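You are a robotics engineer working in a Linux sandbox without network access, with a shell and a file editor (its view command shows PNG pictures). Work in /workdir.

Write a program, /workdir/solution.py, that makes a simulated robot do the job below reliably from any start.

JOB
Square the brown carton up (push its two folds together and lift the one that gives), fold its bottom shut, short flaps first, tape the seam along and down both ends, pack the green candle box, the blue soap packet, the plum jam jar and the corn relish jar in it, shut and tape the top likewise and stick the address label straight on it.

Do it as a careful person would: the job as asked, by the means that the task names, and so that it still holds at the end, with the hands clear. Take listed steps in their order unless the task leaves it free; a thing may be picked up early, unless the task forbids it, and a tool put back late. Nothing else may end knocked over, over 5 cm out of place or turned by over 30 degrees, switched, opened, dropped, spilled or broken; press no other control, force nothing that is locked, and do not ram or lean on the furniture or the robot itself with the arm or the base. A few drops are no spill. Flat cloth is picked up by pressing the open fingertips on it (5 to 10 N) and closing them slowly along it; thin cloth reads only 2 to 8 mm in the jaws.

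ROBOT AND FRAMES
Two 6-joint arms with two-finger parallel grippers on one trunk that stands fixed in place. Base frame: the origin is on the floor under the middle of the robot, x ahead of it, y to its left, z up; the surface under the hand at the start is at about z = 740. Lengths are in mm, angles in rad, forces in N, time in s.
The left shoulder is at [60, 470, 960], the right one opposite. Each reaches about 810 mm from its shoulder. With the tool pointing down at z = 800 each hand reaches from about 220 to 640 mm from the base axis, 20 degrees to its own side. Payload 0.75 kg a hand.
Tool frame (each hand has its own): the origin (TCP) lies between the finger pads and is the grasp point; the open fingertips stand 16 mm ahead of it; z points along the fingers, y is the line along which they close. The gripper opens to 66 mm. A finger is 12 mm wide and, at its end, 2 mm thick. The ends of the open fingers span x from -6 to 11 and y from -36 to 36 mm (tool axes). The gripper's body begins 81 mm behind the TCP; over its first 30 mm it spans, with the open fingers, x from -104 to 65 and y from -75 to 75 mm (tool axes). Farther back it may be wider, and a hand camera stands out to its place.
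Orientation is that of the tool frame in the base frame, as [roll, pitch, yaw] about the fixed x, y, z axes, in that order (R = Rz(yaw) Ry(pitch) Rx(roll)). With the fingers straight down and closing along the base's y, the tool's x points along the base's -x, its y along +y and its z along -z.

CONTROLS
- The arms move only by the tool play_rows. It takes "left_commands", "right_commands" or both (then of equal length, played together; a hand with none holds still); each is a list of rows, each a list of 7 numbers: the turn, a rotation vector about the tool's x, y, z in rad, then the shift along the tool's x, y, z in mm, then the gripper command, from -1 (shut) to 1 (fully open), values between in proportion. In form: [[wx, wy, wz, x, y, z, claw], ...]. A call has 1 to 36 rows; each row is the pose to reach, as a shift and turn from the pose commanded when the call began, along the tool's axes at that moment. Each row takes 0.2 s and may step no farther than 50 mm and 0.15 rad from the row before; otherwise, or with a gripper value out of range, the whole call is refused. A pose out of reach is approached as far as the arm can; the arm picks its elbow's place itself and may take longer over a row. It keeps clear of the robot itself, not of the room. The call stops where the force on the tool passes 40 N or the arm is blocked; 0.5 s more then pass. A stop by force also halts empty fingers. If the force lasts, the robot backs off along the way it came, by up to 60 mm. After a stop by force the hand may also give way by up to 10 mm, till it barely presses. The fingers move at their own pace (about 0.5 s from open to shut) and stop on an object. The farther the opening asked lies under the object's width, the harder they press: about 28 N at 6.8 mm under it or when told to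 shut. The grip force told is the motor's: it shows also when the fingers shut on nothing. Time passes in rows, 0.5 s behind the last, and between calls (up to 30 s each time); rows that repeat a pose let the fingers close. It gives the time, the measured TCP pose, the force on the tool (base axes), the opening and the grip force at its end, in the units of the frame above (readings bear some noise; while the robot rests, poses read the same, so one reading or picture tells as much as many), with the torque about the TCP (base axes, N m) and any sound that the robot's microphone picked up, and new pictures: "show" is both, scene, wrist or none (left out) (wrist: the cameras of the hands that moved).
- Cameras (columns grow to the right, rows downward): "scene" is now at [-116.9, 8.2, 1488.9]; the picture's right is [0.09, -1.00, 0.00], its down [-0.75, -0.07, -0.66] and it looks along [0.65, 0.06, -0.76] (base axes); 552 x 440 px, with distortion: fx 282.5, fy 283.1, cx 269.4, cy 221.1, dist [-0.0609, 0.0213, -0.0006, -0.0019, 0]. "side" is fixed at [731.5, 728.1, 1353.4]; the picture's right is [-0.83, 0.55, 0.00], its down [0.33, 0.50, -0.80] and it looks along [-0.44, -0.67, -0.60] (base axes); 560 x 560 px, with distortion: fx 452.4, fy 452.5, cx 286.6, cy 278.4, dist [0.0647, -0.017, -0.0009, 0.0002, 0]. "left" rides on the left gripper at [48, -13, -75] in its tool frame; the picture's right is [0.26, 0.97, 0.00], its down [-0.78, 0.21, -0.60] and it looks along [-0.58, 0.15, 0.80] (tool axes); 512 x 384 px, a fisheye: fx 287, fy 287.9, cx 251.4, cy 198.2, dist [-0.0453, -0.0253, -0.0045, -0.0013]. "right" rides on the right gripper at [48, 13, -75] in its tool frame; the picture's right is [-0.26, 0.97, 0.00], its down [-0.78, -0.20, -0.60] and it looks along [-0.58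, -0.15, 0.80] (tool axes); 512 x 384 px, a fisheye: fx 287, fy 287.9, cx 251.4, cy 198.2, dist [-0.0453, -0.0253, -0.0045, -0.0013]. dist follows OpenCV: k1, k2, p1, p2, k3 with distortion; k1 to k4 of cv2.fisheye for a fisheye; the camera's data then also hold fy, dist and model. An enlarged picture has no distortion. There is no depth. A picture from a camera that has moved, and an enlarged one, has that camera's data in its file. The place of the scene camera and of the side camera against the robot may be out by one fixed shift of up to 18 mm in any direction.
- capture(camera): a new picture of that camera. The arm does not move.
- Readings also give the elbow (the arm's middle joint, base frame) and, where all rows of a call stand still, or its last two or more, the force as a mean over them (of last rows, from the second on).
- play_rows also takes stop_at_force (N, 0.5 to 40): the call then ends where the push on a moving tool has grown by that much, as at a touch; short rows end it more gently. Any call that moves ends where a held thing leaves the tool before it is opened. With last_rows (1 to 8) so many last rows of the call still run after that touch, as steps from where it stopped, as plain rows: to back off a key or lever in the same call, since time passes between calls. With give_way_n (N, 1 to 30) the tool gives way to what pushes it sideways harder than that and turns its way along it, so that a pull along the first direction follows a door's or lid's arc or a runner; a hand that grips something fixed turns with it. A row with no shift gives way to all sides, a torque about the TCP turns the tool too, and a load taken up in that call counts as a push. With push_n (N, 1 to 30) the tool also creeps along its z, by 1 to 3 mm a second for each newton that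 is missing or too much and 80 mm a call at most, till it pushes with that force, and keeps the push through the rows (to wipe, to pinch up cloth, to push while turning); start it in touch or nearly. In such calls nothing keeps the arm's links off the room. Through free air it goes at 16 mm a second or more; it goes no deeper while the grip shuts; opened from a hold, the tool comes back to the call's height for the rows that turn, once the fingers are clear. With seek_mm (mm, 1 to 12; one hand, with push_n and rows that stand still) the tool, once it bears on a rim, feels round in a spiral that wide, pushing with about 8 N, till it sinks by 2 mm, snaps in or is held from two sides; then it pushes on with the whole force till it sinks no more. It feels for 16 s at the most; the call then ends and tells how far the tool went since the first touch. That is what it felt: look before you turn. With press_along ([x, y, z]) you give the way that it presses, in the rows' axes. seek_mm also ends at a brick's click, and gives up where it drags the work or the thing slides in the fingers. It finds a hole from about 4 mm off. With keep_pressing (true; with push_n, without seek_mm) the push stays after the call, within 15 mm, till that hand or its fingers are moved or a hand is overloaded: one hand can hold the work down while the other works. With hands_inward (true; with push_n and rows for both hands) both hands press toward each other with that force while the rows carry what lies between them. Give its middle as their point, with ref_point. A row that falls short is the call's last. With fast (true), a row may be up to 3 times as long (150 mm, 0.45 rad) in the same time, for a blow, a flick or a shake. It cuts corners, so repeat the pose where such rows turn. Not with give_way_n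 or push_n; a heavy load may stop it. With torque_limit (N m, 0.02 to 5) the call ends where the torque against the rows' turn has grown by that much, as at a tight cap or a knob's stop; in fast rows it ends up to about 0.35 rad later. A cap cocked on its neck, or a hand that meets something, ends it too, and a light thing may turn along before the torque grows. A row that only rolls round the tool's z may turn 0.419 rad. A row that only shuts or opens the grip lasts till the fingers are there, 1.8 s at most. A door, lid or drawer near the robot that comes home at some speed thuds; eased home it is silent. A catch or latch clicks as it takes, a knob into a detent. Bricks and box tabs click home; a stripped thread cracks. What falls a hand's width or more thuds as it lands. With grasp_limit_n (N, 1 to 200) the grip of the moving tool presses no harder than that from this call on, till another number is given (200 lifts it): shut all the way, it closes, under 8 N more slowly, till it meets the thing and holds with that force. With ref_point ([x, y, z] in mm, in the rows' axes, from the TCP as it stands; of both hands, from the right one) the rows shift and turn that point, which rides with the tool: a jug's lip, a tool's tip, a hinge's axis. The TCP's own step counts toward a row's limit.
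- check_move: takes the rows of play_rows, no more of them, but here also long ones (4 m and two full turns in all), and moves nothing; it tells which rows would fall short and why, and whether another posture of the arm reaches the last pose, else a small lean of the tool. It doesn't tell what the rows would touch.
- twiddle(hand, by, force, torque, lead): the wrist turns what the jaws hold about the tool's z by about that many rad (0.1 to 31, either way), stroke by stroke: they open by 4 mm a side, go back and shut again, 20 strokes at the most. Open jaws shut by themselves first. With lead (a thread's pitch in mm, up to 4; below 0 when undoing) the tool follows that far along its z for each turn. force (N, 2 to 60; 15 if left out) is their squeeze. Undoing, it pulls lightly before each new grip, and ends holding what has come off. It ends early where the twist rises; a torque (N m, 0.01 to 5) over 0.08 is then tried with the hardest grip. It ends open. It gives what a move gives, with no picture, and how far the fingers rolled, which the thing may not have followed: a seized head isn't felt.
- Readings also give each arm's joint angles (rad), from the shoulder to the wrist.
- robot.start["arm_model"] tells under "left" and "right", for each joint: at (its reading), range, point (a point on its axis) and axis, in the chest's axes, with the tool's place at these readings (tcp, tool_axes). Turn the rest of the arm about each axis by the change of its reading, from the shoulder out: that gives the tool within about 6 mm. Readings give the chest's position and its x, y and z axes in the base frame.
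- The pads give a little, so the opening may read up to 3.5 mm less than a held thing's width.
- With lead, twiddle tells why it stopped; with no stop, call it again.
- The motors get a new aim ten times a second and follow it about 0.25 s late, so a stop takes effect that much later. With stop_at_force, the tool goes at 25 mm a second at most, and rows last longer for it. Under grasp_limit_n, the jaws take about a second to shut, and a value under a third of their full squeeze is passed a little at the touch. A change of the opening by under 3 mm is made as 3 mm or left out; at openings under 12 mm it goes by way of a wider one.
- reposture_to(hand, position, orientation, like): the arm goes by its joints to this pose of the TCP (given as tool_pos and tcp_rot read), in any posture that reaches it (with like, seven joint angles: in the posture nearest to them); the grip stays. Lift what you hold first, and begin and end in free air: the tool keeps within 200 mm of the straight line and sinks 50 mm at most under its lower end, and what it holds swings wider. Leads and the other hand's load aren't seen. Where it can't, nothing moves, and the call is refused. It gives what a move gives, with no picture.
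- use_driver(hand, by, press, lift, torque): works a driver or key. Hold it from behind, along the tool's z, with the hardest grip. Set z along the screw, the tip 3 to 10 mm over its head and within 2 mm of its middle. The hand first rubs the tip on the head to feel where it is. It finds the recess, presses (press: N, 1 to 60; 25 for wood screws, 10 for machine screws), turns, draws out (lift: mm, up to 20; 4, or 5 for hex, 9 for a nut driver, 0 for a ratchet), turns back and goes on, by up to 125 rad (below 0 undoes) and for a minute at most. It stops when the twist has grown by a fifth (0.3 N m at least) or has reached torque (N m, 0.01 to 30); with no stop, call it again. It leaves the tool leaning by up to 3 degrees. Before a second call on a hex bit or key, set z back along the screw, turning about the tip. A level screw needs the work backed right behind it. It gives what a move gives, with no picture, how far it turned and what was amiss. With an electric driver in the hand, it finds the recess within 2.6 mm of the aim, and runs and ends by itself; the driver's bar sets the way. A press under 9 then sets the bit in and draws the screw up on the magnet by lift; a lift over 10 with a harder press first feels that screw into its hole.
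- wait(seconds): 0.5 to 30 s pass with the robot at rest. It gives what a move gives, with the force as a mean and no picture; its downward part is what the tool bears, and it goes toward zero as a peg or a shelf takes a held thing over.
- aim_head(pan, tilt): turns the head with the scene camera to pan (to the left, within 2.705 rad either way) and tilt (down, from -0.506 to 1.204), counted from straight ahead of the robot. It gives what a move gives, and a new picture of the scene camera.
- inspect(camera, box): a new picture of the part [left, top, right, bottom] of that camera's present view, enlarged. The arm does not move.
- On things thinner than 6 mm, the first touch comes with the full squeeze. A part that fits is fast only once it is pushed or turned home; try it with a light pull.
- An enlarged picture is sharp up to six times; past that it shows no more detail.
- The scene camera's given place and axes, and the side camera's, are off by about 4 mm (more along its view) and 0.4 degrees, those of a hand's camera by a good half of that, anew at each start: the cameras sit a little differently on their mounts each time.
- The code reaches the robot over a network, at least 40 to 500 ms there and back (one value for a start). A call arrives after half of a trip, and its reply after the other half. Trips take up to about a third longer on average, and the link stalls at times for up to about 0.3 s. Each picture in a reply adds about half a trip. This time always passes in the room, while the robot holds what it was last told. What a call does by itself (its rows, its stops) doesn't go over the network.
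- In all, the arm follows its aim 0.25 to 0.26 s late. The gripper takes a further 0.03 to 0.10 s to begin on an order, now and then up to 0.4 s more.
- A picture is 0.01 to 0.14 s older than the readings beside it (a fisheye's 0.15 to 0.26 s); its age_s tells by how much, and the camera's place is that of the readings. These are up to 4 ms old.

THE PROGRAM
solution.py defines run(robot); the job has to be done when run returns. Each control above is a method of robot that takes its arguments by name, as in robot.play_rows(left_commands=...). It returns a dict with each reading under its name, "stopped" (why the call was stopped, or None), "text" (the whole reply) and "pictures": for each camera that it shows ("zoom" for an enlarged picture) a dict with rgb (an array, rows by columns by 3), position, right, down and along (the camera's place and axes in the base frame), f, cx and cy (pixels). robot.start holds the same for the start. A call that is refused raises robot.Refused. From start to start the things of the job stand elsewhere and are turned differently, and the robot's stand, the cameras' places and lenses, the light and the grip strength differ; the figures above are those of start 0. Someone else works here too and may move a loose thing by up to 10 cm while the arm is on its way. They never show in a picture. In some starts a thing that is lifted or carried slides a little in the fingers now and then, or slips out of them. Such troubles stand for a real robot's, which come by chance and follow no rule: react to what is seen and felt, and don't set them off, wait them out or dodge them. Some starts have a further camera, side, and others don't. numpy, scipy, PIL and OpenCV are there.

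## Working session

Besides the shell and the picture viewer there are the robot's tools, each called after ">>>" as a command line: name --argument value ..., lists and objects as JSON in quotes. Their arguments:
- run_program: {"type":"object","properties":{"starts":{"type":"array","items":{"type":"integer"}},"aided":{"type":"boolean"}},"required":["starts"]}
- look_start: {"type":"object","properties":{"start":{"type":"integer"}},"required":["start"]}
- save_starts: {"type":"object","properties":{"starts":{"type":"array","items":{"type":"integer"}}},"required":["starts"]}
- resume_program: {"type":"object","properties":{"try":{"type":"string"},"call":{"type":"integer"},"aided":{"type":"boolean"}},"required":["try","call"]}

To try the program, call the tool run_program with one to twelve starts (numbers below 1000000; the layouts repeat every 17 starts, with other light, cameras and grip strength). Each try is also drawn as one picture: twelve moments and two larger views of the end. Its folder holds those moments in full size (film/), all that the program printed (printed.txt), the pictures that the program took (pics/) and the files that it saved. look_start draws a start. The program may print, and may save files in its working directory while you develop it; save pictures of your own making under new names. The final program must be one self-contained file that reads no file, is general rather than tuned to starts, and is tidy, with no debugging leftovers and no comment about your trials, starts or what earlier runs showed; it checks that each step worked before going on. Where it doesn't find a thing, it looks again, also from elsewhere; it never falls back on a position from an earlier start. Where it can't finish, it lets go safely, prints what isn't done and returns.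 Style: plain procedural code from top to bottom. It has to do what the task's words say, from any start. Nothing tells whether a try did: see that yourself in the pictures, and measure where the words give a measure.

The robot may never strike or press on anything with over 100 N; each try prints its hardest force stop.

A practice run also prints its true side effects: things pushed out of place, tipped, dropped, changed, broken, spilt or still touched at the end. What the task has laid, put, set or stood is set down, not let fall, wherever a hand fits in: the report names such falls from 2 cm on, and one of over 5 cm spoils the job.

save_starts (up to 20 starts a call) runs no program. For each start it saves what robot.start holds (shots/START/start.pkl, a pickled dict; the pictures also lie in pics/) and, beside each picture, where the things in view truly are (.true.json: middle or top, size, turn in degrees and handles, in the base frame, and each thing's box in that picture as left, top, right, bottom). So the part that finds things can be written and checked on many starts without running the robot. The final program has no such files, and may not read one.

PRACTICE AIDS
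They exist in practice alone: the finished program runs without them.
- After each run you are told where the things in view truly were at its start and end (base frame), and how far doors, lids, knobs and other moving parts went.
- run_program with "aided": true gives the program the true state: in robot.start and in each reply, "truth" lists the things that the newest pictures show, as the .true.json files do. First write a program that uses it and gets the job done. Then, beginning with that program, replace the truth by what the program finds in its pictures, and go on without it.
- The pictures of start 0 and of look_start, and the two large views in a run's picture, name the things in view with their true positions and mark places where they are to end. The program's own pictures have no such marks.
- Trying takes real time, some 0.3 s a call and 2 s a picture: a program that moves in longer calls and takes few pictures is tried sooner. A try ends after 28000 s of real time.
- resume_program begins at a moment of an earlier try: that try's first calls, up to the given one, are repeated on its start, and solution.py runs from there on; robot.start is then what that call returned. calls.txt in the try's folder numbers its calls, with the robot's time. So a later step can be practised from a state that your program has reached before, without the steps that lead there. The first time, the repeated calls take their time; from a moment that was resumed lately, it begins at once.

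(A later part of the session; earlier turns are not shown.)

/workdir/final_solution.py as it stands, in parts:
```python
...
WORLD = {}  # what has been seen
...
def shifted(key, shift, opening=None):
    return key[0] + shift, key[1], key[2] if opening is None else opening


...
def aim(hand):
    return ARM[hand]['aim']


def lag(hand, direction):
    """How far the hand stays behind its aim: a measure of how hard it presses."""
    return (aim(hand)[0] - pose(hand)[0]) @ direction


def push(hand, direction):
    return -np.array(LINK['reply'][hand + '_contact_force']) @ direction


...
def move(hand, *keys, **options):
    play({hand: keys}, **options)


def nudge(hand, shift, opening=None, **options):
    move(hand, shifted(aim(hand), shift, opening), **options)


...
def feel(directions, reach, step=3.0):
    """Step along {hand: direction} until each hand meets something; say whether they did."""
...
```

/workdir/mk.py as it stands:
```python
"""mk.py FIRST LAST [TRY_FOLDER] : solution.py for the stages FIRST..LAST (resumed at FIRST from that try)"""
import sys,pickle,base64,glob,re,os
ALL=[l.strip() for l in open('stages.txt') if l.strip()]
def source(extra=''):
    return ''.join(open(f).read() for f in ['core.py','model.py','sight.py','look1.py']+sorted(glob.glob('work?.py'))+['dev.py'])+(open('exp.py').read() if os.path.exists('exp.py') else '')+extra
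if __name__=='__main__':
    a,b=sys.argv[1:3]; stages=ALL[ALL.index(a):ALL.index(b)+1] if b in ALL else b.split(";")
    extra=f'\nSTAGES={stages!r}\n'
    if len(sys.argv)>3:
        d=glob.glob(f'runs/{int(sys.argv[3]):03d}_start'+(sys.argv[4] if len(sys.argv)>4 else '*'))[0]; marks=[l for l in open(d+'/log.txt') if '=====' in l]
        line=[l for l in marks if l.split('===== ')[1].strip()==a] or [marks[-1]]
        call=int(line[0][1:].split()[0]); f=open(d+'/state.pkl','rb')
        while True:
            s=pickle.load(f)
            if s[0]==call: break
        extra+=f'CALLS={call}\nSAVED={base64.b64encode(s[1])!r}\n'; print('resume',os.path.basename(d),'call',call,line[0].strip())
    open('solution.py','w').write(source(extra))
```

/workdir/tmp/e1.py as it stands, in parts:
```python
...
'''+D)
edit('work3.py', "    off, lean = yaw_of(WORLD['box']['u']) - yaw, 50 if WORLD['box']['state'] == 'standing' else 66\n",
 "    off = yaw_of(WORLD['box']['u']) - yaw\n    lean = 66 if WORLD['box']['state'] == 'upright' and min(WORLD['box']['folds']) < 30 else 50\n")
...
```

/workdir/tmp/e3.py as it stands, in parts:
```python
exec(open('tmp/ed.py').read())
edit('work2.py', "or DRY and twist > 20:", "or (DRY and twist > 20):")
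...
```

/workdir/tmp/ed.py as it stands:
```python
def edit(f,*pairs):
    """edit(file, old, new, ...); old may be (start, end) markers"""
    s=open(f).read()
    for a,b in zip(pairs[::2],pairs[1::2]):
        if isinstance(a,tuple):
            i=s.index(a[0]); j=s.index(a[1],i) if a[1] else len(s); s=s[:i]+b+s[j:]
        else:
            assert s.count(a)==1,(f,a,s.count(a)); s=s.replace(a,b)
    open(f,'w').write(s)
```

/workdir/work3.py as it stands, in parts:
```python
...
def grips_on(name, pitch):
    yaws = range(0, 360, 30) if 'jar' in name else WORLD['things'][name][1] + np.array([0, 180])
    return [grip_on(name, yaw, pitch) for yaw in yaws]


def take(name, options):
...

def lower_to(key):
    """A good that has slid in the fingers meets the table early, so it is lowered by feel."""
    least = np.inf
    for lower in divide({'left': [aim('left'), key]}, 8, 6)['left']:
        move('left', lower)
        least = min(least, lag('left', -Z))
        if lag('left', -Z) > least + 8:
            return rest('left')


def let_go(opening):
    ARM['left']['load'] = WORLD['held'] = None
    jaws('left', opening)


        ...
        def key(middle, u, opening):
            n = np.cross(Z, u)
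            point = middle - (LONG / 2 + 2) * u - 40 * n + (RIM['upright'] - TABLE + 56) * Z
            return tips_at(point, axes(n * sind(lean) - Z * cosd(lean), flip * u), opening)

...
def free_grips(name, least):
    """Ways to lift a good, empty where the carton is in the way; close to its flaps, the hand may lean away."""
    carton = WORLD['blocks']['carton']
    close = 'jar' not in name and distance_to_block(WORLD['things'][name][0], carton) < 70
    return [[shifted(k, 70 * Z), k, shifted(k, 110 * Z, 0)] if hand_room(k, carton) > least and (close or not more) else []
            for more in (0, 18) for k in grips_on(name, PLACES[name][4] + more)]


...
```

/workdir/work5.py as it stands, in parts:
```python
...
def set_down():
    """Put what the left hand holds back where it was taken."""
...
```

>>> run_program --starts '[166,2,4,6]' --aided true

```text
start 166: the program ran to its end; ended at 147 s after 76 calls; force stops 1, the hardest at 46 N; side effects: farm relish is still touched; picture: runs/130_start166/film.png
truly, at the start (base frame, mm): green candle box middle [461.0, 463.0, 760.0], turned -77.0 degrees; brown carton inside top [425.0, 98.0, 828.0], turned -109.0 degrees; blue soap packet middle [373.0, 302.0, 755.0], turned 78.0 degrees; plum jam jar middle [478.0, 327.0, 773.0], turned 92.0 degrees; corn relish jar middle [337.0, 486.0, 773.0], turned 129.0 degrees; address label middle [430.0, -314.0, 815.0], turned -68.0 degrees; brown carton back bottom flap middle [324.0, -47.0, 752.0], turned to 0.0 degrees (shut 90.0, open 0.0); brown carton back wall middle [413.0, -77.0, 752.0], turned to 178.0 degrees (shut 90.0, open 0.0); brown carton right bottom flap middle [316.0, -82.0, 745.0], turned to -0.0 degrees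 (shut 90.0, open 0.0); brown carton right wall middle [401.0, -111.0, 745.0], turned to 2.0 degrees (shut 90.0, open 0.0); brown carton front bottom flap middle [379.0, 114.0, 742.0], turned to 0.0 degrees (shut 90.0, open 0.0); brown carton left bottom flap middle [394.0, 146.0, 749.0], turned to 0.0 degrees (shut 90.0, open 0.0); brown carton back top flap middle [502.0, -108.0, 752.0], turned to 0.0 degrees (shut 90.0, open 0.0); brown carton left wall middle [479.0, 117.0, 749.0], turned to 2.0 degrees (shut 90.0, open 0.0); brown carton front top flap middle [556.0, 53.0, 742.0], turned to 0.0 degrees (shut 90.0, open 0.0); brown carton left top flap middle [564.0, 87.0, 749.0], turned to 0.0 degrees (shut 90.0, open 0.0)
truly, at the end (base frame, mm): green candle box middle [461.0, 463.0, 760.0], turned -77.0 degrees; brown carton inside top [425.0, 98.0, 828.0], turned -109.0 degrees; blue soap packet middle [373.0, 302.0, 755.0], turned 78.0 degrees; plum jam jar middle [397.0, 401.0, 773.0], turned 92.0 degrees; corn relish jar middle [338.0, 480.0, 774.0], turned 128.0 degrees; address label middle [430.0, -314.0, 815.0], turned -68.0 degrees; red tape gun middle [603.0, 406.0, 769.0], turned -88.0 degrees; brown carton left bottom flap middle [394.0, 146.0, 749.0], turned to 0.0 degrees (shut 90.0, open 0.0); brown carton front bottom flap middle [379.0, 114.0, 742.0], turned to 0.0 degrees (shut 90.0, open 0.0); brown carton left wall middle [479.0, 117.0, 749.0], turned to 2.0 degrees (shut 90.0, open 0.0); label feeder middle [454.0, -304.0, 777.0], turned -68.0 degrees
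truly, parts that move: brown carton back bottom flap turns from 90 (shut) to 0 (open) degrees: 0 at the start, 0 to 0 on the way, 0 at the end; brown carton back wall turns from 90 (shut) to 0 (open) degrees: 178 at the start, 178 to 178 on the way, 178 at the end; brown carton right bottom flap turns from 90 (shut) to 0 (open) degrees: -0 at the start, -0 to -0 on the way, -0 at the end; brown carton right wall turns from 90 (shut) to 0 (open) degrees: 2 at the start, 2 to 2 on the way, 2 at the end; brown carton front bottom flap turns from 90 (shut) to 0 (open) degrees: 0 at the start, 0 to 0 on the way, 0 at the end; brown carton left bottom flap turns from 90 (shut) to 0 (open) degrees: 0 at the start, 0 to 0 on the way, 0 at the end; brown carton back top flap turns from 90 (shut) to 0 (open) degrees: 0 at the start, 0 to 0 on the way, 0 at the end; brown carton left wall turns from 90 (shut) to 0 (open) degrees: 2 at the start, 2 to 2 on the way, 2 at the end
lower 0 2.2/8
TROUBLE in high_test() stopped in row 1 (left hand): the force on the tool passed its limit at 46 N (the readings are from after the stop); the commanded pose is now the measured one ['high_test:2687', 'set_down:2428', 'lower_to:2680', 'lower_to:2110', 'move:2679', 'move:290', 'play:284']

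start 2: the program ran to its end; ended at 186 s after 99 calls; force stops 1, the hardest at 48 N; side effects: farm relish is still touched; picture: runs/130_start2/film.png
truly, at the start (base frame, mm): brown carton middle [426.0, 11.0, 742.0], turned -86.0 degrees; green candle box middle [463.0, 357.0, 760.0], turned -48.0 degrees; brown carton inside top [382.0, 7.0, 828.0], turned -86.0 degrees; blue soap packet middle [468.0, 209.0, 755.0], turned 14.0 degrees; plum jam jar middle [332.0, 316.0, 773.0], turned -75.0 degrees; corn relish jar middle [377.0, 233.0, 773.0], turned -95.0 degrees; address label middle [472.0, -403.0, 815.0], turned -129.0 degrees; brown carton front bottom flap middle [332.0, 4.0, 742.0], turned to 0.0 degrees (shut 90.0, open 0.0); brown carton left bottom flap middle [334.0, 39.0, 749.0], turned to 0.0 degrees (shut 90.0, open 0.0); brown carton back bottom flap middle [345.0, -166.0, 752.0], turned to 0.0 degrees (shut 90.0, open 0.0); red tape gun middle [609.0, 350.0, 769.0], turned -82.0 degrees; brown carton left wall middle [423.0, 46.0, 749.0], turned to 2.0 degrees (shut 90.0, open 0.0); brown carton back wall middle [439.0, -159.0, 752.0], turned to 178.0 degrees (shut 90.0, open 0.0); brown carton left top flap middle [513.0, 52.0, 749.0], turned to 0.0 degrees (shut 90.0, open 0.0); brown carton front top flap middle [520.0, 17.0, 742.0], turned to 0.0 degrees (shut 90.0, open 0.0); brown carton back top flap middle [532.0, -152.0, 752.0], turned to 0.0 degrees (shut 90.0, open 0.0)
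truly, at the end (base frame, mm): brown carton middle [426.0, 11.0, 742.0], turned -86.0 degrees; green candle box middle [463.0, 357.0, 760.0], turned -48.0 degrees; brown carton inside top [382.0, 7.0, 828.0], turned -86.0 degrees; blue soap packet middle [494.0, 237.0, 755.0], turned 13.0 degrees; plum jam jar middle [332.0, 316.0, 773.0], turned -75.0 degrees; corn relish jar middle [345.0, 410.0, 774.0], turned -94.0 degrees; address label middle [472.0, -403.0, 815.0], turned -129.0 degrees; red tape gun middle [609.0, 350.0, 769.0], turned -82.0 degrees; brown carton left bottom flap middle [334.0, 39.0, 749.0], turned to 0.0 degrees (shut 90.0, open 0.0); brown carton left wall middle [423.0, 46.0, 749.0], turned to 2.0 degrees (shut 90.0, open 0.0); label feeder middle [493.0, -419.0, 777.0], turned -129.0 degrees; brown carton left top flap middle [513.0, 52.0, 749.0], turned to 0.0 degrees (shut 90.0, open 0.0); brown carton front bottom flap middle [332.0, 4.0, 742.0], turned to 0.0 degrees (shut 90.0, open 0.0); brown carton front top flap middle [520.0, 17.0, 742.0], turned to 0.0 degrees (shut 90.0, open 0.0)
truly, parts that move: brown carton front bottom flap turns from 90 (shut) to 0 (open) degrees: 0 at the start, 0 to 0 on the way, 0 at the end; brown carton left bottom flap turns from 90 (shut) to 0 (open) degrees: 0 at the start, 0 to 0 on the way, 0 at the end; brown carton back bottom flap turns from 90 (shut) to 0 (open) degrees: 0 at the start, 0 to 0 on the way, 0 at the end; brown carton left wall turns from 90 (shut) to 0 (open) degrees: 2 at the start, 2 to 2 on the way, 2 at the end; brown carton back wall turns from 90 (shut) to 0 (open) degrees: 178 at the start, 178 to 178 on the way, 178 at the end; brown carton left top flap turns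 from 90 (shut) to 0 (open) degrees: 0 at the start, 0 to 0 on the way, 0 at the end; brown carton front top flap turns from 90 (shut) to 0 (open) degrees: 0 at the start, 0 to 0 on the way, 0 at the end; brown carton back top flap turns from 90 (shut) to 0 (open) degrees: 0 at the start, 0 to 0 on the way, 0 at the end
lower 0 0.5/1 0.0/1 -0.5/1 -1.2/1 -1.2/0 -1.5/0 -1.0/0 -1.0/1 -0.8/0 -0.5/-1 -0.2/0
lower 0 1.7/1
TROUBLE in high_test() stopped in row 1 (left hand): the force on the tool passed its limit at 48 N (the readings are from after the stop); the commanded pose is now the measured one ['high_test:2687', 'set_down:2428', 'lower_to:2680', 'lower_to:2110', 'move:2679', 'move:290', 'play:284']

start 4: the program ran to its end; ended at 138 s after 66 calls; force stops 1, the hardest at 53 N; side effects: farm relish is still touched; picture: runs/130_start4/film.png
truly, at the start (base frame, mm): brown carton middle [339.0, 39.0, 742.0], turned -77.0 degrees; green candle box middle [309.0, 364.0, 760.0], turned -99.0 degrees; brown carton inside top [296.0, 29.0, 828.0], turned -77.0 degrees; blue soap packet middle [314.0, 245.0, 755.0], turned 4.0 degrees; plum jam jar middle [228.0, 348.0, 773.0], turned 45.0 degrees; corn relish jar middle [223.0, 235.0, 773.0], turned -61.0 degrees; address label middle [408.0, -361.0, 815.0], turned -88.0 degrees; brown carton left wall middle [331.0, 73.0, 749.0], turned to 2.0 degrees (shut 90.0, open 0.0); brown carton back wall middle [378.0, -127.0, 752.0], turned to 178.0 degrees (shut 90.0, open 0.0); brown carton front top flap middle [431.0, 60.0, 742.0], turned to 0.0 degrees (shut 90.0, open 0.0); brown carton front bottom flap middle [248.0, 17.0, 742.0], turned to 0.0 degrees (shut 90.0, open 0.0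); brown carton left top flap middle [419.0, 93.0, 749.0], turned to 0.0 degrees (shut 90.0, open 0.0); brown carton left bottom flap middle [244.0, 53.0, 749.0], turned to 0.0 degrees (shut 90.0, open 0.0); brown carton back top flap middle [469.0, -105.0, 752.0], turned to 0.0 degrees (shut 90.0, open 0.0); brown carton back bottom flap middle [286.0, -148.0, 752.0], turned to 0.0 degrees (shut 90.0, open 0.0); brown carton right bottom flap middle [298.0, -181.0, 745.0], turned to -0.0 degrees (shut 90.0, open 0.0)
truly, at the end (base frame, mm): brown carton middle [339.0, 39.0, 742.0], turned -77.0 degrees; green candle box middle [309.0, 364.0, 760.0], turned -99.0 degrees; brown carton inside top [296.0, 29.0, 828.0], turned -77.0 degrees; blue soap packet middle [314.0, 245.0, 755.0], turned 4.0 degrees; plum jam jar middle [228.0, 348.0, 773.0], turned 45.0 degrees; corn relish jar middle [228.0, 235.0, 774.0], turned -60.0 degrees; address label middle [408.0, -361.0, 815.0], turned -88.0 degrees; brown carton left bottom flap middle [244.0, 53.0, 749.0], turned to 0.0 degrees (shut 90.0, open 0.0); brown carton left wall middle [331.0, 73.0, 749.0], turned to 2.0 degrees (shut 90.0, open 0.0); brown carton front bottom flap middle [248.0, 17.0, 742.0], turned to 0.0 degrees (shut 90.0, open 0.0); brown carton left top flap middle [419.0, 93.0, 749.0], turned to 0.0 degrees (shut 90.0, open 0.0); brown carton front top flap middle [431.0, 60.0, 742.0], turned to 0.0 degrees (shut 90.0, open 0.0); red tape gun middle [451.0, 422.0, 769.0], turned -97.0 degrees; label feeder middle [434.0, -360.0, 777.0], turned -88.0 degrees; brown carton back bottom flap middle [286.0, -148.0, 752.0], turned to 0.0 degrees (shut 90.0, open 0.0); brown carton back wall middle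 [378.0, -127.0, 752.0], turned to 178.0 degrees (shut 90.0, open 0.0)
truly, parts that move: brown carton left wall turns from 90 (shut) to 0 (open) degrees: 2 at the start, 2 to 2 on the way, 2 at the end; brown carton back wall turns from 90 (shut) to 0 (open) degrees: 178 at the start, 178 to 178 on the way, 178 at the end; brown carton front top flap turns from 90 (shut) to 0 (open) degrees: 0 at the start, 0 to 0 on the way, 0 at the end; brown carton front bottom flap turns from 90 (shut) to 0 (open) degrees: 0 at the start, 0 to 0 on the way, 0 at the end; brown carton left top flap turns from 90 (shut) to 0 (open) degrees: 0 at the start, 0 to 0 on the way, 0 at the end; brown carton left bottom flap turns from 90 (shut) to 0 (open) degrees: 0 at the start, 0 to 0 on the way, 0 at the end; brown carton back top flap turns from 90 (shut) to 0 (open) degrees: 0 at the start, 0 to 0 on the way, 0 at the end; brown carton back bottom flap turns from 90 (shut) to 0 (open) degrees: 0 at the start, 0 to 0 on the way, 0 at the end
TROUBLE in high_test() stopped in row 1 (left hand): the force on the tool passed its limit at 53 N (the readings are from after the stop); the commanded pose is now the measured one ['high_test:2687', 'set_down:2428', 'lower_to:2680', 'lower_to:2110', 'move:2679', 'move:290', 'play:284']

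start 6: the program ran to its end; ended at 180 s after 97 calls; force stops 1, the hardest at 45 N; side effects: farm relish is still touched; picture: runs/130_start6/film.png
truly, at the start (base frame, mm): brown carton middle [306.0, -20.0, 742.0], turned -93.0 degrees; green candle box middle [287.0, 407.0, 760.0], turned 162.0 degrees; brown carton inside top [262.0, -18.0, 828.0], turned -93.0 degrees; blue soap packet middle [327.0, 176.0, 755.0], turned 84.0 degrees; plum jam jar middle [253.0, 296.0, 773.0], turned 9.0 degrees; corn relish jar middle [242.0, 206.0, 773.0], turned -81.0 degrees; address label middle [434.0, -411.0, 815.0], turned -126.0 degrees; red tape gun middle [498.0, 318.0, 769.0], turned -81.0 degrees; brown carton back wall middle [298.0, -189.0, 752.0], turned to 178.0 degrees (shut 90.0, open 0.0); brown carton left wall middle [308.0, 15.0, 749.0], turned to 2.0 degrees (shut 90.0, open 0.0); brown carton back bottom flap middle [204.0, -185.0, 752.0], turned to 0.0 degrees (shut 90.0, open 0.0); brown carton front bottom flap middle [213.0, -15.0, 742.0], turned to 0.0 degrees (shut 90.0, open 0.0); brown carton left bottom flap middle [218.0, 20.0, 749.0], turned to 0.0 degrees (shut 90.0, open 0.0); brown carton back top flap middle [392.0, -194.0, 752.0], turned to 0.0 degrees (shut 90.0, open 0.0); brown carton front top flap middle [400.0, -24.0, 742.0], turned to 0.0 degrees (shut 90.0, open 0.0); brown carton left top flap middle [398.0, 11.0, 749.0], turned to 0.0 degrees (shut 90.0, open 0.0)
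truly, at the end (base frame, mm): brown carton middle [306.0, -20.0, 742.0], turned -93.0 degrees; green candle box middle [287.0, 407.0, 760.0], turned 162.0 degrees; brown carton inside top [262.0, -18.0, 828.0], turned -93.0 degrees; blue soap packet middle [245.0, 187.0, 755.0], turned 134.0 degrees; plum jam jar middle [253.0, 296.0, 773.0], turned 9.0 degrees; corn relish jar middle [363.0, 320.0, 774.0], turned -82.0 degrees; address label middle [434.0, -411.0, 815.0], turned -126.0 degrees; red tape gun middle [498.0, 318.0, 769.0], turned -81.0 degrees; brown carton left wall middle [308.0, 15.0, 749.0], turned to 2.0 degrees (shut 90.0, open 0.0); brown carton left top flap middle [398.0, 11.0, 749.0], turned to 0.0 degrees (shut 90.0, open 0.0); brown carton left bottom flap middle [218.0, 20.0, 749.0], turned to 0.0 degrees (shut 90.0, open 0.0); brown carton front top flap middle [400.0, -24.0, 742.0], turned to 0.0 degrees (shut 90.0, open 0.0); label feeder middle [455.0, -426.0, 777.0], turned -126.0 degrees; brown carton front bottom flap middle [213.0, -15.0, 742.0], turned to 0.0 degrees (shut 90.0, open 0.0)
truly, parts that move: brown carton back wall turns from 90 (shut) to 0 (open) degrees: 178 at the start, 178 to 178 on the way, 178 at the end; brown carton left wall turns from 90 (shut) to 0 (open) degrees: 2 at the start, 2 to 2 on the way, 2 at the end; brown carton back bottom flap turns from 90 (shut) to 0 (open) degrees: 0 at the start, 0 to 0 on the way, 0 at the end; brown carton front bottom flap turns from 90 (shut) to 0 (open) degrees: 0 at the start, 0 to 0 on the way, 0 at the end; brown carton left bottom flap turns from 90 (shut) to 0 (open) degrees: 0 at the start, 0 to 0 on the way, 0 at the end; brown carton back top flap turns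 from 90 (shut) to 0 (open) degrees: 0 at the start, 0 to 0 on the way, 0 at the end; brown carton front top flap turns from 90 (shut) to 0 (open) degrees: 0 at the start, 0 to 0 on the way, 0 at the end; brown carton left top flap turns from 90 (shut) to 0 (open) degrees: 0 at the start, 0 to 0 on the way, 0 at the end
lower 0 -0.5/0 -0.2/0 -0.2/1 0.1/1 0.4/0 -0.4/0 -0.6/1 -0.4/0 -0.1/0 0.1/0 0.6/5
lower 0 1.6/3
TROUBLE in high_test() stopped in row 1 (left hand): the force on the tool passed its limit at 45 N (the readings are from after the stop); the commanded pose is now the measured one ['high_test:2687', 'set_down:2428', 'lower_to:2680', 'lower_to:2110', 'move:2679', 'move:290', 'play:284']
```

```bash
cd /workdir && python3 - <<'E'
exec(open('tmp/ed.py').read())
edit('work3.py', ('def lower_to(key):', 'def let_go(opening):'), '''def lower_to(key):
    """A good that has slid in the fingers meets the table early, so the last of the way is felt."""
    above = min(42, aim('left')[0][2] - key[0][2])
    move('left', shifted(key, above * Z), step=12)
    feel({'left': -Z}, above + 1, 3.5)


''')
E
sed -n '/^def take/,/^def room_at/p' work3.py
cat > exp.py <<'E'
_lower_to = lower_to
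def lower_to(key):
    global play
    m, lags = play, []
    def play(*a, **k):
        m(*a, **k); lags.append((round(lag('left', -Z), 1), round(push('left', -Z))))
    try: _lower_to(key)
    finally: play = m
    print('lower', round(aim('left')[0][2] - key[0][2]), ' '.join(f'{a}/{b}' for a, b in lags))
def high_test():
    name = 'corn relish jar'
    keys = take(name, lambda: [[shifted(k, 70 * Z), shifted(k, 28 * Z), shifted(k, 110 * Z, 0)] for k in grips_on(name, 0)])
    WORLD['held'] = name, [keys[0], shifted(keys[1], -28 * Z)]
    set_down(); nudge('left', 80 * Z)
    for name in ('plum jam jar', 'green candle box'):
        take(name, lambda: free_grips(name, -16))
        set_down(); nudge('left', 80 * Z)
E
python3 mk.py survey "survey;calibrate;clear_goods();high_test()"; rm exp.py
```

```text
def take(name, options):
    keys = grip(name, options, GOODS[name][1])
    position, R, _ = keys[1]
    centre, half, turned = WORLD['blocks'].pop(name)
    ARM['left']['load'] = np.array([[*R.T @ (centre + s * (half[0] - half[1]) * turned[:, 0] - position),
                                     np.hypot(half[1], half[2])] for s in (1, -1)])
    return keys


def lower_to(key):
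    """A good that has slid in the fingers meets the table early, so the last of the way is felt."""
    above = min(42, aim('left')[0][2] - key[0][2])
    move('left', shifted(key, above * Z), step=12)
    feel({'left': -Z}, above + 1, 3.5)


def let_go(opening):
    ARM['left']['load'] = WORLD['held'] = None
    jaws('left', opening)


def room_at(name, point, low_keys):
```

>>> run_program --starts '[2,6]' --aided true

```text
start 2: the program ran to its end; ended at 264 s after 159 calls; force stops 0; side effects: none; picture: runs/131_start2/film.png
truly, at the start (base frame, mm): brown carton middle [426.0, 11.0, 742.0], turned -86.0 degrees; green candle box middle [463.0, 357.0, 760.0], turned -48.0 degrees; brown carton inside top [382.0, 7.0, 828.0], turned -86.0 degrees; blue soap packet middle [468.0, 209.0, 755.0], turned 14.0 degrees; plum jam jar middle [332.0, 316.0, 773.0], turned -75.0 degrees; corn relish jar middle [377.0, 233.0, 773.0], turned -95.0 degrees; address label middle [472.0, -403.0, 815.0], turned -129.0 degrees; brown carton front bottom flap middle [332.0, 4.0, 742.0], turned to 0.0 degrees (shut 90.0, open 0.0); brown carton left bottom flap middle [334.0, 39.0, 749.0], turned to 0.0 degrees (shut 90.0, open 0.0); brown carton back bottom flap middle [345.0, -166.0, 752.0], turned to 0.0 degrees (shut 90.0, open 0.0); red tape gun middle [609.0, 350.0, 769.0], turned -82.0 degrees; brown carton left wall middle [423.0, 46.0, 749.0], turned to 2.0 degrees (shut 90.0, open 0.0); brown carton back wall middle [439.0, -159.0, 752.0], turned to 178.0 degrees (shut 90.0, open 0.0); brown carton left top flap middle [513.0, 52.0, 749.0], turned to 0.0 degrees (shut 90.0, open 0.0); brown carton front top flap middle [520.0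, 17.0, 742.0], turned to 0.0 degrees (shut 90.0, open 0.0); brown carton back top flap middle [532.0, -152.0, 752.0], turned to 0.0 degrees (shut 90.0, open 0.0)
truly, at the end (base frame, mm): brown carton middle [426.0, 11.0, 742.0], turned -86.0 degrees; green candle box middle [465.0, 356.0, 760.0], turned -48.0 degrees; brown carton inside top [382.0, 7.0, 828.0], turned -86.0 degrees; blue soap packet middle [449.0, 490.0, 755.0], turned 14.0 degrees; plum jam jar middle [332.0, 318.0, 773.0], turned -75.0 degrees; corn relish jar middle [343.0, 412.0, 773.0], turned -95.0 degrees; address label middle [472.0, -403.0, 815.0], turned -129.0 degrees; red tape gun middle [609.0, 350.0, 769.0], turned -82.0 degrees; brown carton left top flap middle [513.0, 52.0, 749.0], turned to 0.0 degrees (shut 90.0, open 0.0); brown carton left wall middle [423.0, 46.0, 749.0], turned to 2.0 degrees (shut 90.0, open 0.0); brown carton left bottom flap middle [334.0, 39.0, 749.0], turned to 0.0 degrees (shut 90.0, open 0.0); brown carton front top flap middle [520.0, 17.0, 742.0], turned to 0.0 degrees (shut 90.0, open 0.0); label feeder middle [493.0, -419.0, 777.0], turned -129.0 degrees; brown carton front bottom flap middle [332.0, 4.0, 742.0], turned to 0.0 degrees (shut 90.0, open 0.0)
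truly, parts that move: brown carton front bottom flap turns from 90 (shut) to 0 (open) degrees: 0 at the start, 0 to 0 on the way, 0 at the end; brown carton left bottom flap turns from 90 (shut) to 0 (open) degrees: 0 at the start, 0 to 0 on the way, 0 at the end; brown carton back bottom flap turns from 90 (shut) to 0 (open) degrees: 0 at the start, 0 to 0 on the way, 0 at the end; brown carton left wall turns from 90 (shut) to 0 (open) degrees: 2 at the start, 2 to 2 on the way, 2 at the end; brown carton back wall turns from 90 (shut) to 0 (open) degrees: 178 at the start, 178 to 178 on the way, 178 at the end; brown carton left top flap turns from 90 (shut) to 0 (open) degrees: 0 at the start, 0 to 0 on the way, 0 at the end; brown carton front top flap turns from 90 (shut) to 0 (open) degrees: 0 at the start, 0 to 0 on the way, 0 at the end; brown carton back top flap turns from 90 (shut) to 0 (open) degrees: 0 at the start, 0 to 0 on the way, 0 at the end
lower 0 -0.3/0 -0.4/0 -0.7/0 -1.4/1 -1.8/0 -2.1/1 -1.5/2 -1.2/0 -1.1/1 -1.6/1 -1.0/1 -0.8/1 -0.5/2
lower 0 -2.3/0 -3.5/1 -2.9/1 -3.1/1 -3.3/1 -2.9/0 -3.6/2 -3.9/1 -3.9/1 -3.3/1 -4.1/2 -3.4/1 -1.8/5
lower 26 -1.7/0 -1.6/0 -1.7/1 -1.3/0 -1.4/1 1.5/13 0.1/7
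lower 0 -1.1/-1 -1.1/0 -1.9/-1 -2.2/-1 -1.7/0 -1.1/0 -0.8/0 -0.9/0 -0.3/0 -0.3/-2 -0.2/0 -0.3/0 -0.6/2
lower 0 0.0/0 -0.1/1 0.4/1 -0.1/0 -0.4/0 -0.3/1 -0.4/1 -0.4/2 0.3/1 0.2/1 0.1/0 -0.1/0 0.1/0
done 263.6

start 6: the program ran to its end; ended at 240 s after 152 calls; force stops 0; side effects: none; picture: runs/131_start6/film.png
truly, at the start (base frame, mm): brown carton middle [306.0, -20.0, 742.0], turned -93.0 degrees; green candle box middle [287.0, 407.0, 760.0], turned 162.0 degrees; brown carton inside top [262.0, -18.0, 828.0], turned -93.0 degrees; blue soap packet middle [327.0, 176.0, 755.0], turned 84.0 degrees; plum jam jar middle [253.0, 296.0, 773.0], turned 9.0 degrees; corn relish jar middle [242.0, 206.0, 773.0], turned -81.0 degrees; address label middle [434.0, -411.0, 815.0], turned -126.0 degrees; red tape gun middle [498.0, 318.0, 769.0], turned -81.0 degrees; brown carton back wall middle [298.0, -189.0, 752.0], turned to 178.0 degrees (shut 90.0, open 0.0); brown carton left wall middle [308.0, 15.0, 749.0], turned to 2.0 degrees (shut 90.0, open 0.0); brown carton back bottom flap middle [204.0, -185.0, 752.0], turned to 0.0 degrees (shut 90.0, open 0.0); brown carton front bottom flap middle [213.0, -15.0, 742.0], turned to 0.0 degrees (shut 90.0, open 0.0); brown carton left bottom flap middle [218.0, 20.0, 749.0], turned to 0.0 degrees (shut 90.0, open 0.0); brown carton back top flap middle [392.0, -194.0, 752.0], turned to 0.0 degrees (shut 90.0, open 0.0); brown carton front top flap middle [400.0, -24.0, 742.0], turned to 0.0 degrees (shut 90.0, open 0.0); brown carton left top flap middle [398.0, 11.0, 749.0], turned to 0.0 degrees (shut 90.0, open 0.0)
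truly, at the end (base frame, mm): brown carton middle [306.0, -20.0, 742.0], turned -93.0 degrees; green candle box middle [286.0, 403.0, 760.0], turned 163.0 degrees; brown carton inside top [262.0, -18.0, 828.0], turned -93.0 degrees; blue soap packet middle [245.0, 189.0, 755.0], turned 134.0 degrees; plum jam jar middle [251.0, 294.0, 773.0], turned 9.0 degrees; corn relish jar middle [365.0, 320.0, 773.0], turned -82.0 degrees; address label middle [434.0, -411.0, 815.0], turned -126.0 degrees; red tape gun middle [498.0, 318.0, 769.0], turned -81.0 degrees; label feeder middle [455.0, -426.0, 777.0], turned -126.0 degrees; brown carton left wall middle [308.0, 15.0, 749.0], turned to 2.0 degrees (shut 90.0, open 0.0); brown carton left bottom flap middle [218.0, 20.0, 749.0], turned to 0.0 degrees (shut 90.0, open 0.0); brown carton left top flap middle [398.0, 11.0, 749.0], turned to 0.0 degrees (shut 90.0, open 0.0); brown carton front bottom flap middle [213.0, -15.0, 742.0], turned to 0.0 degrees (shut 90.0, open 0.0)
truly, parts that move: brown carton back wall turns from 90 (shut) to 0 (open) degrees: 178 at the start, 178 to 178 on the way, 178 at the end; brown carton left wall turns from 90 (shut) to 0 (open) degrees: 2 at the start, 2 to 2 on the way, 2 at the end; brown carton back bottom flap turns from 90 (shut) to 0 (open) degrees: 0 at the start, 0 to 0 on the way, 0 at the end; brown carton front bottom flap turns from 90 (shut) to 0 (open) degrees: 0 at the start, 0 to 0 on the way, 0 at the end; brown carton left bottom flap turns from 90 (shut) to 0 (open) degrees: 0 at the start, 0 to 0 on the way, 0 at the end; brown carton back top flap turns from 90 (shut) to 0 (open) degrees: 0 at the start, 0 to 0 on the way, 0 at the end; brown carton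 front top flap turns from 90 (shut) to 0 (open) degrees: 0 at the start, 0 to 0 on the way, 0 at the end; brown carton left top flap turns from 90 (shut) to 0 (open) degrees: 0 at the start, 0 to 0 on the way, 0 at the end
lower 0 0.4/-1 0.1/0 -0.1/0 0.1/0 0.3/0 0.3/0 0.6/0 0.4/0 -0.3/0 -0.4/-1 0.3/0 0.1/0 0.8/4
lower 0 0.5/-4 -0.5/0 -0.2/3
lower 26 -0.1/0 -0.2/0 -0.7/0 -0.4/0 -0.4/0 1.8/6 0.1/2
lower 0 -0.1/1 -0.2/0 0.1/1 0.0/0 0.3/0 0.1/0 0.7/1 0.7/0 0.6/0 0.7/0 0.7/-1 0.8/1 0.8/0
lower 0 0.2/2 -0.1/1 -0.3/2 -0.7/2 -0.5/2 -0.7/2 -0.1/2 -0.7/2 -0.8/1 -0.8/2 -0.3/2 -0.1/1 -0.4/2
done 239.3
```

```bash
cd /workdir && python3 final.py go && cp solution.py fallback_132.py && wc solution.py
```

```text
undefined set()
unused {'run'}
long [] lines 2511 semicolons []
differs from source: ['@@ -543 +543 @@', "-    return {'position': np.array(raw['position'], float), 'f': f, 'middle': middle, 'axes': np.c_[raw['right'], raw['down'], raw['along']], 'rgb': rg", "+    return {'position': np.array(raw['position'], float), 'f': f, 'middle': middle, 'axes': np.c_[raw['right'], raw['down'], raw['along']], 'size': n"]
  2511  14637 109282 solution.py
```

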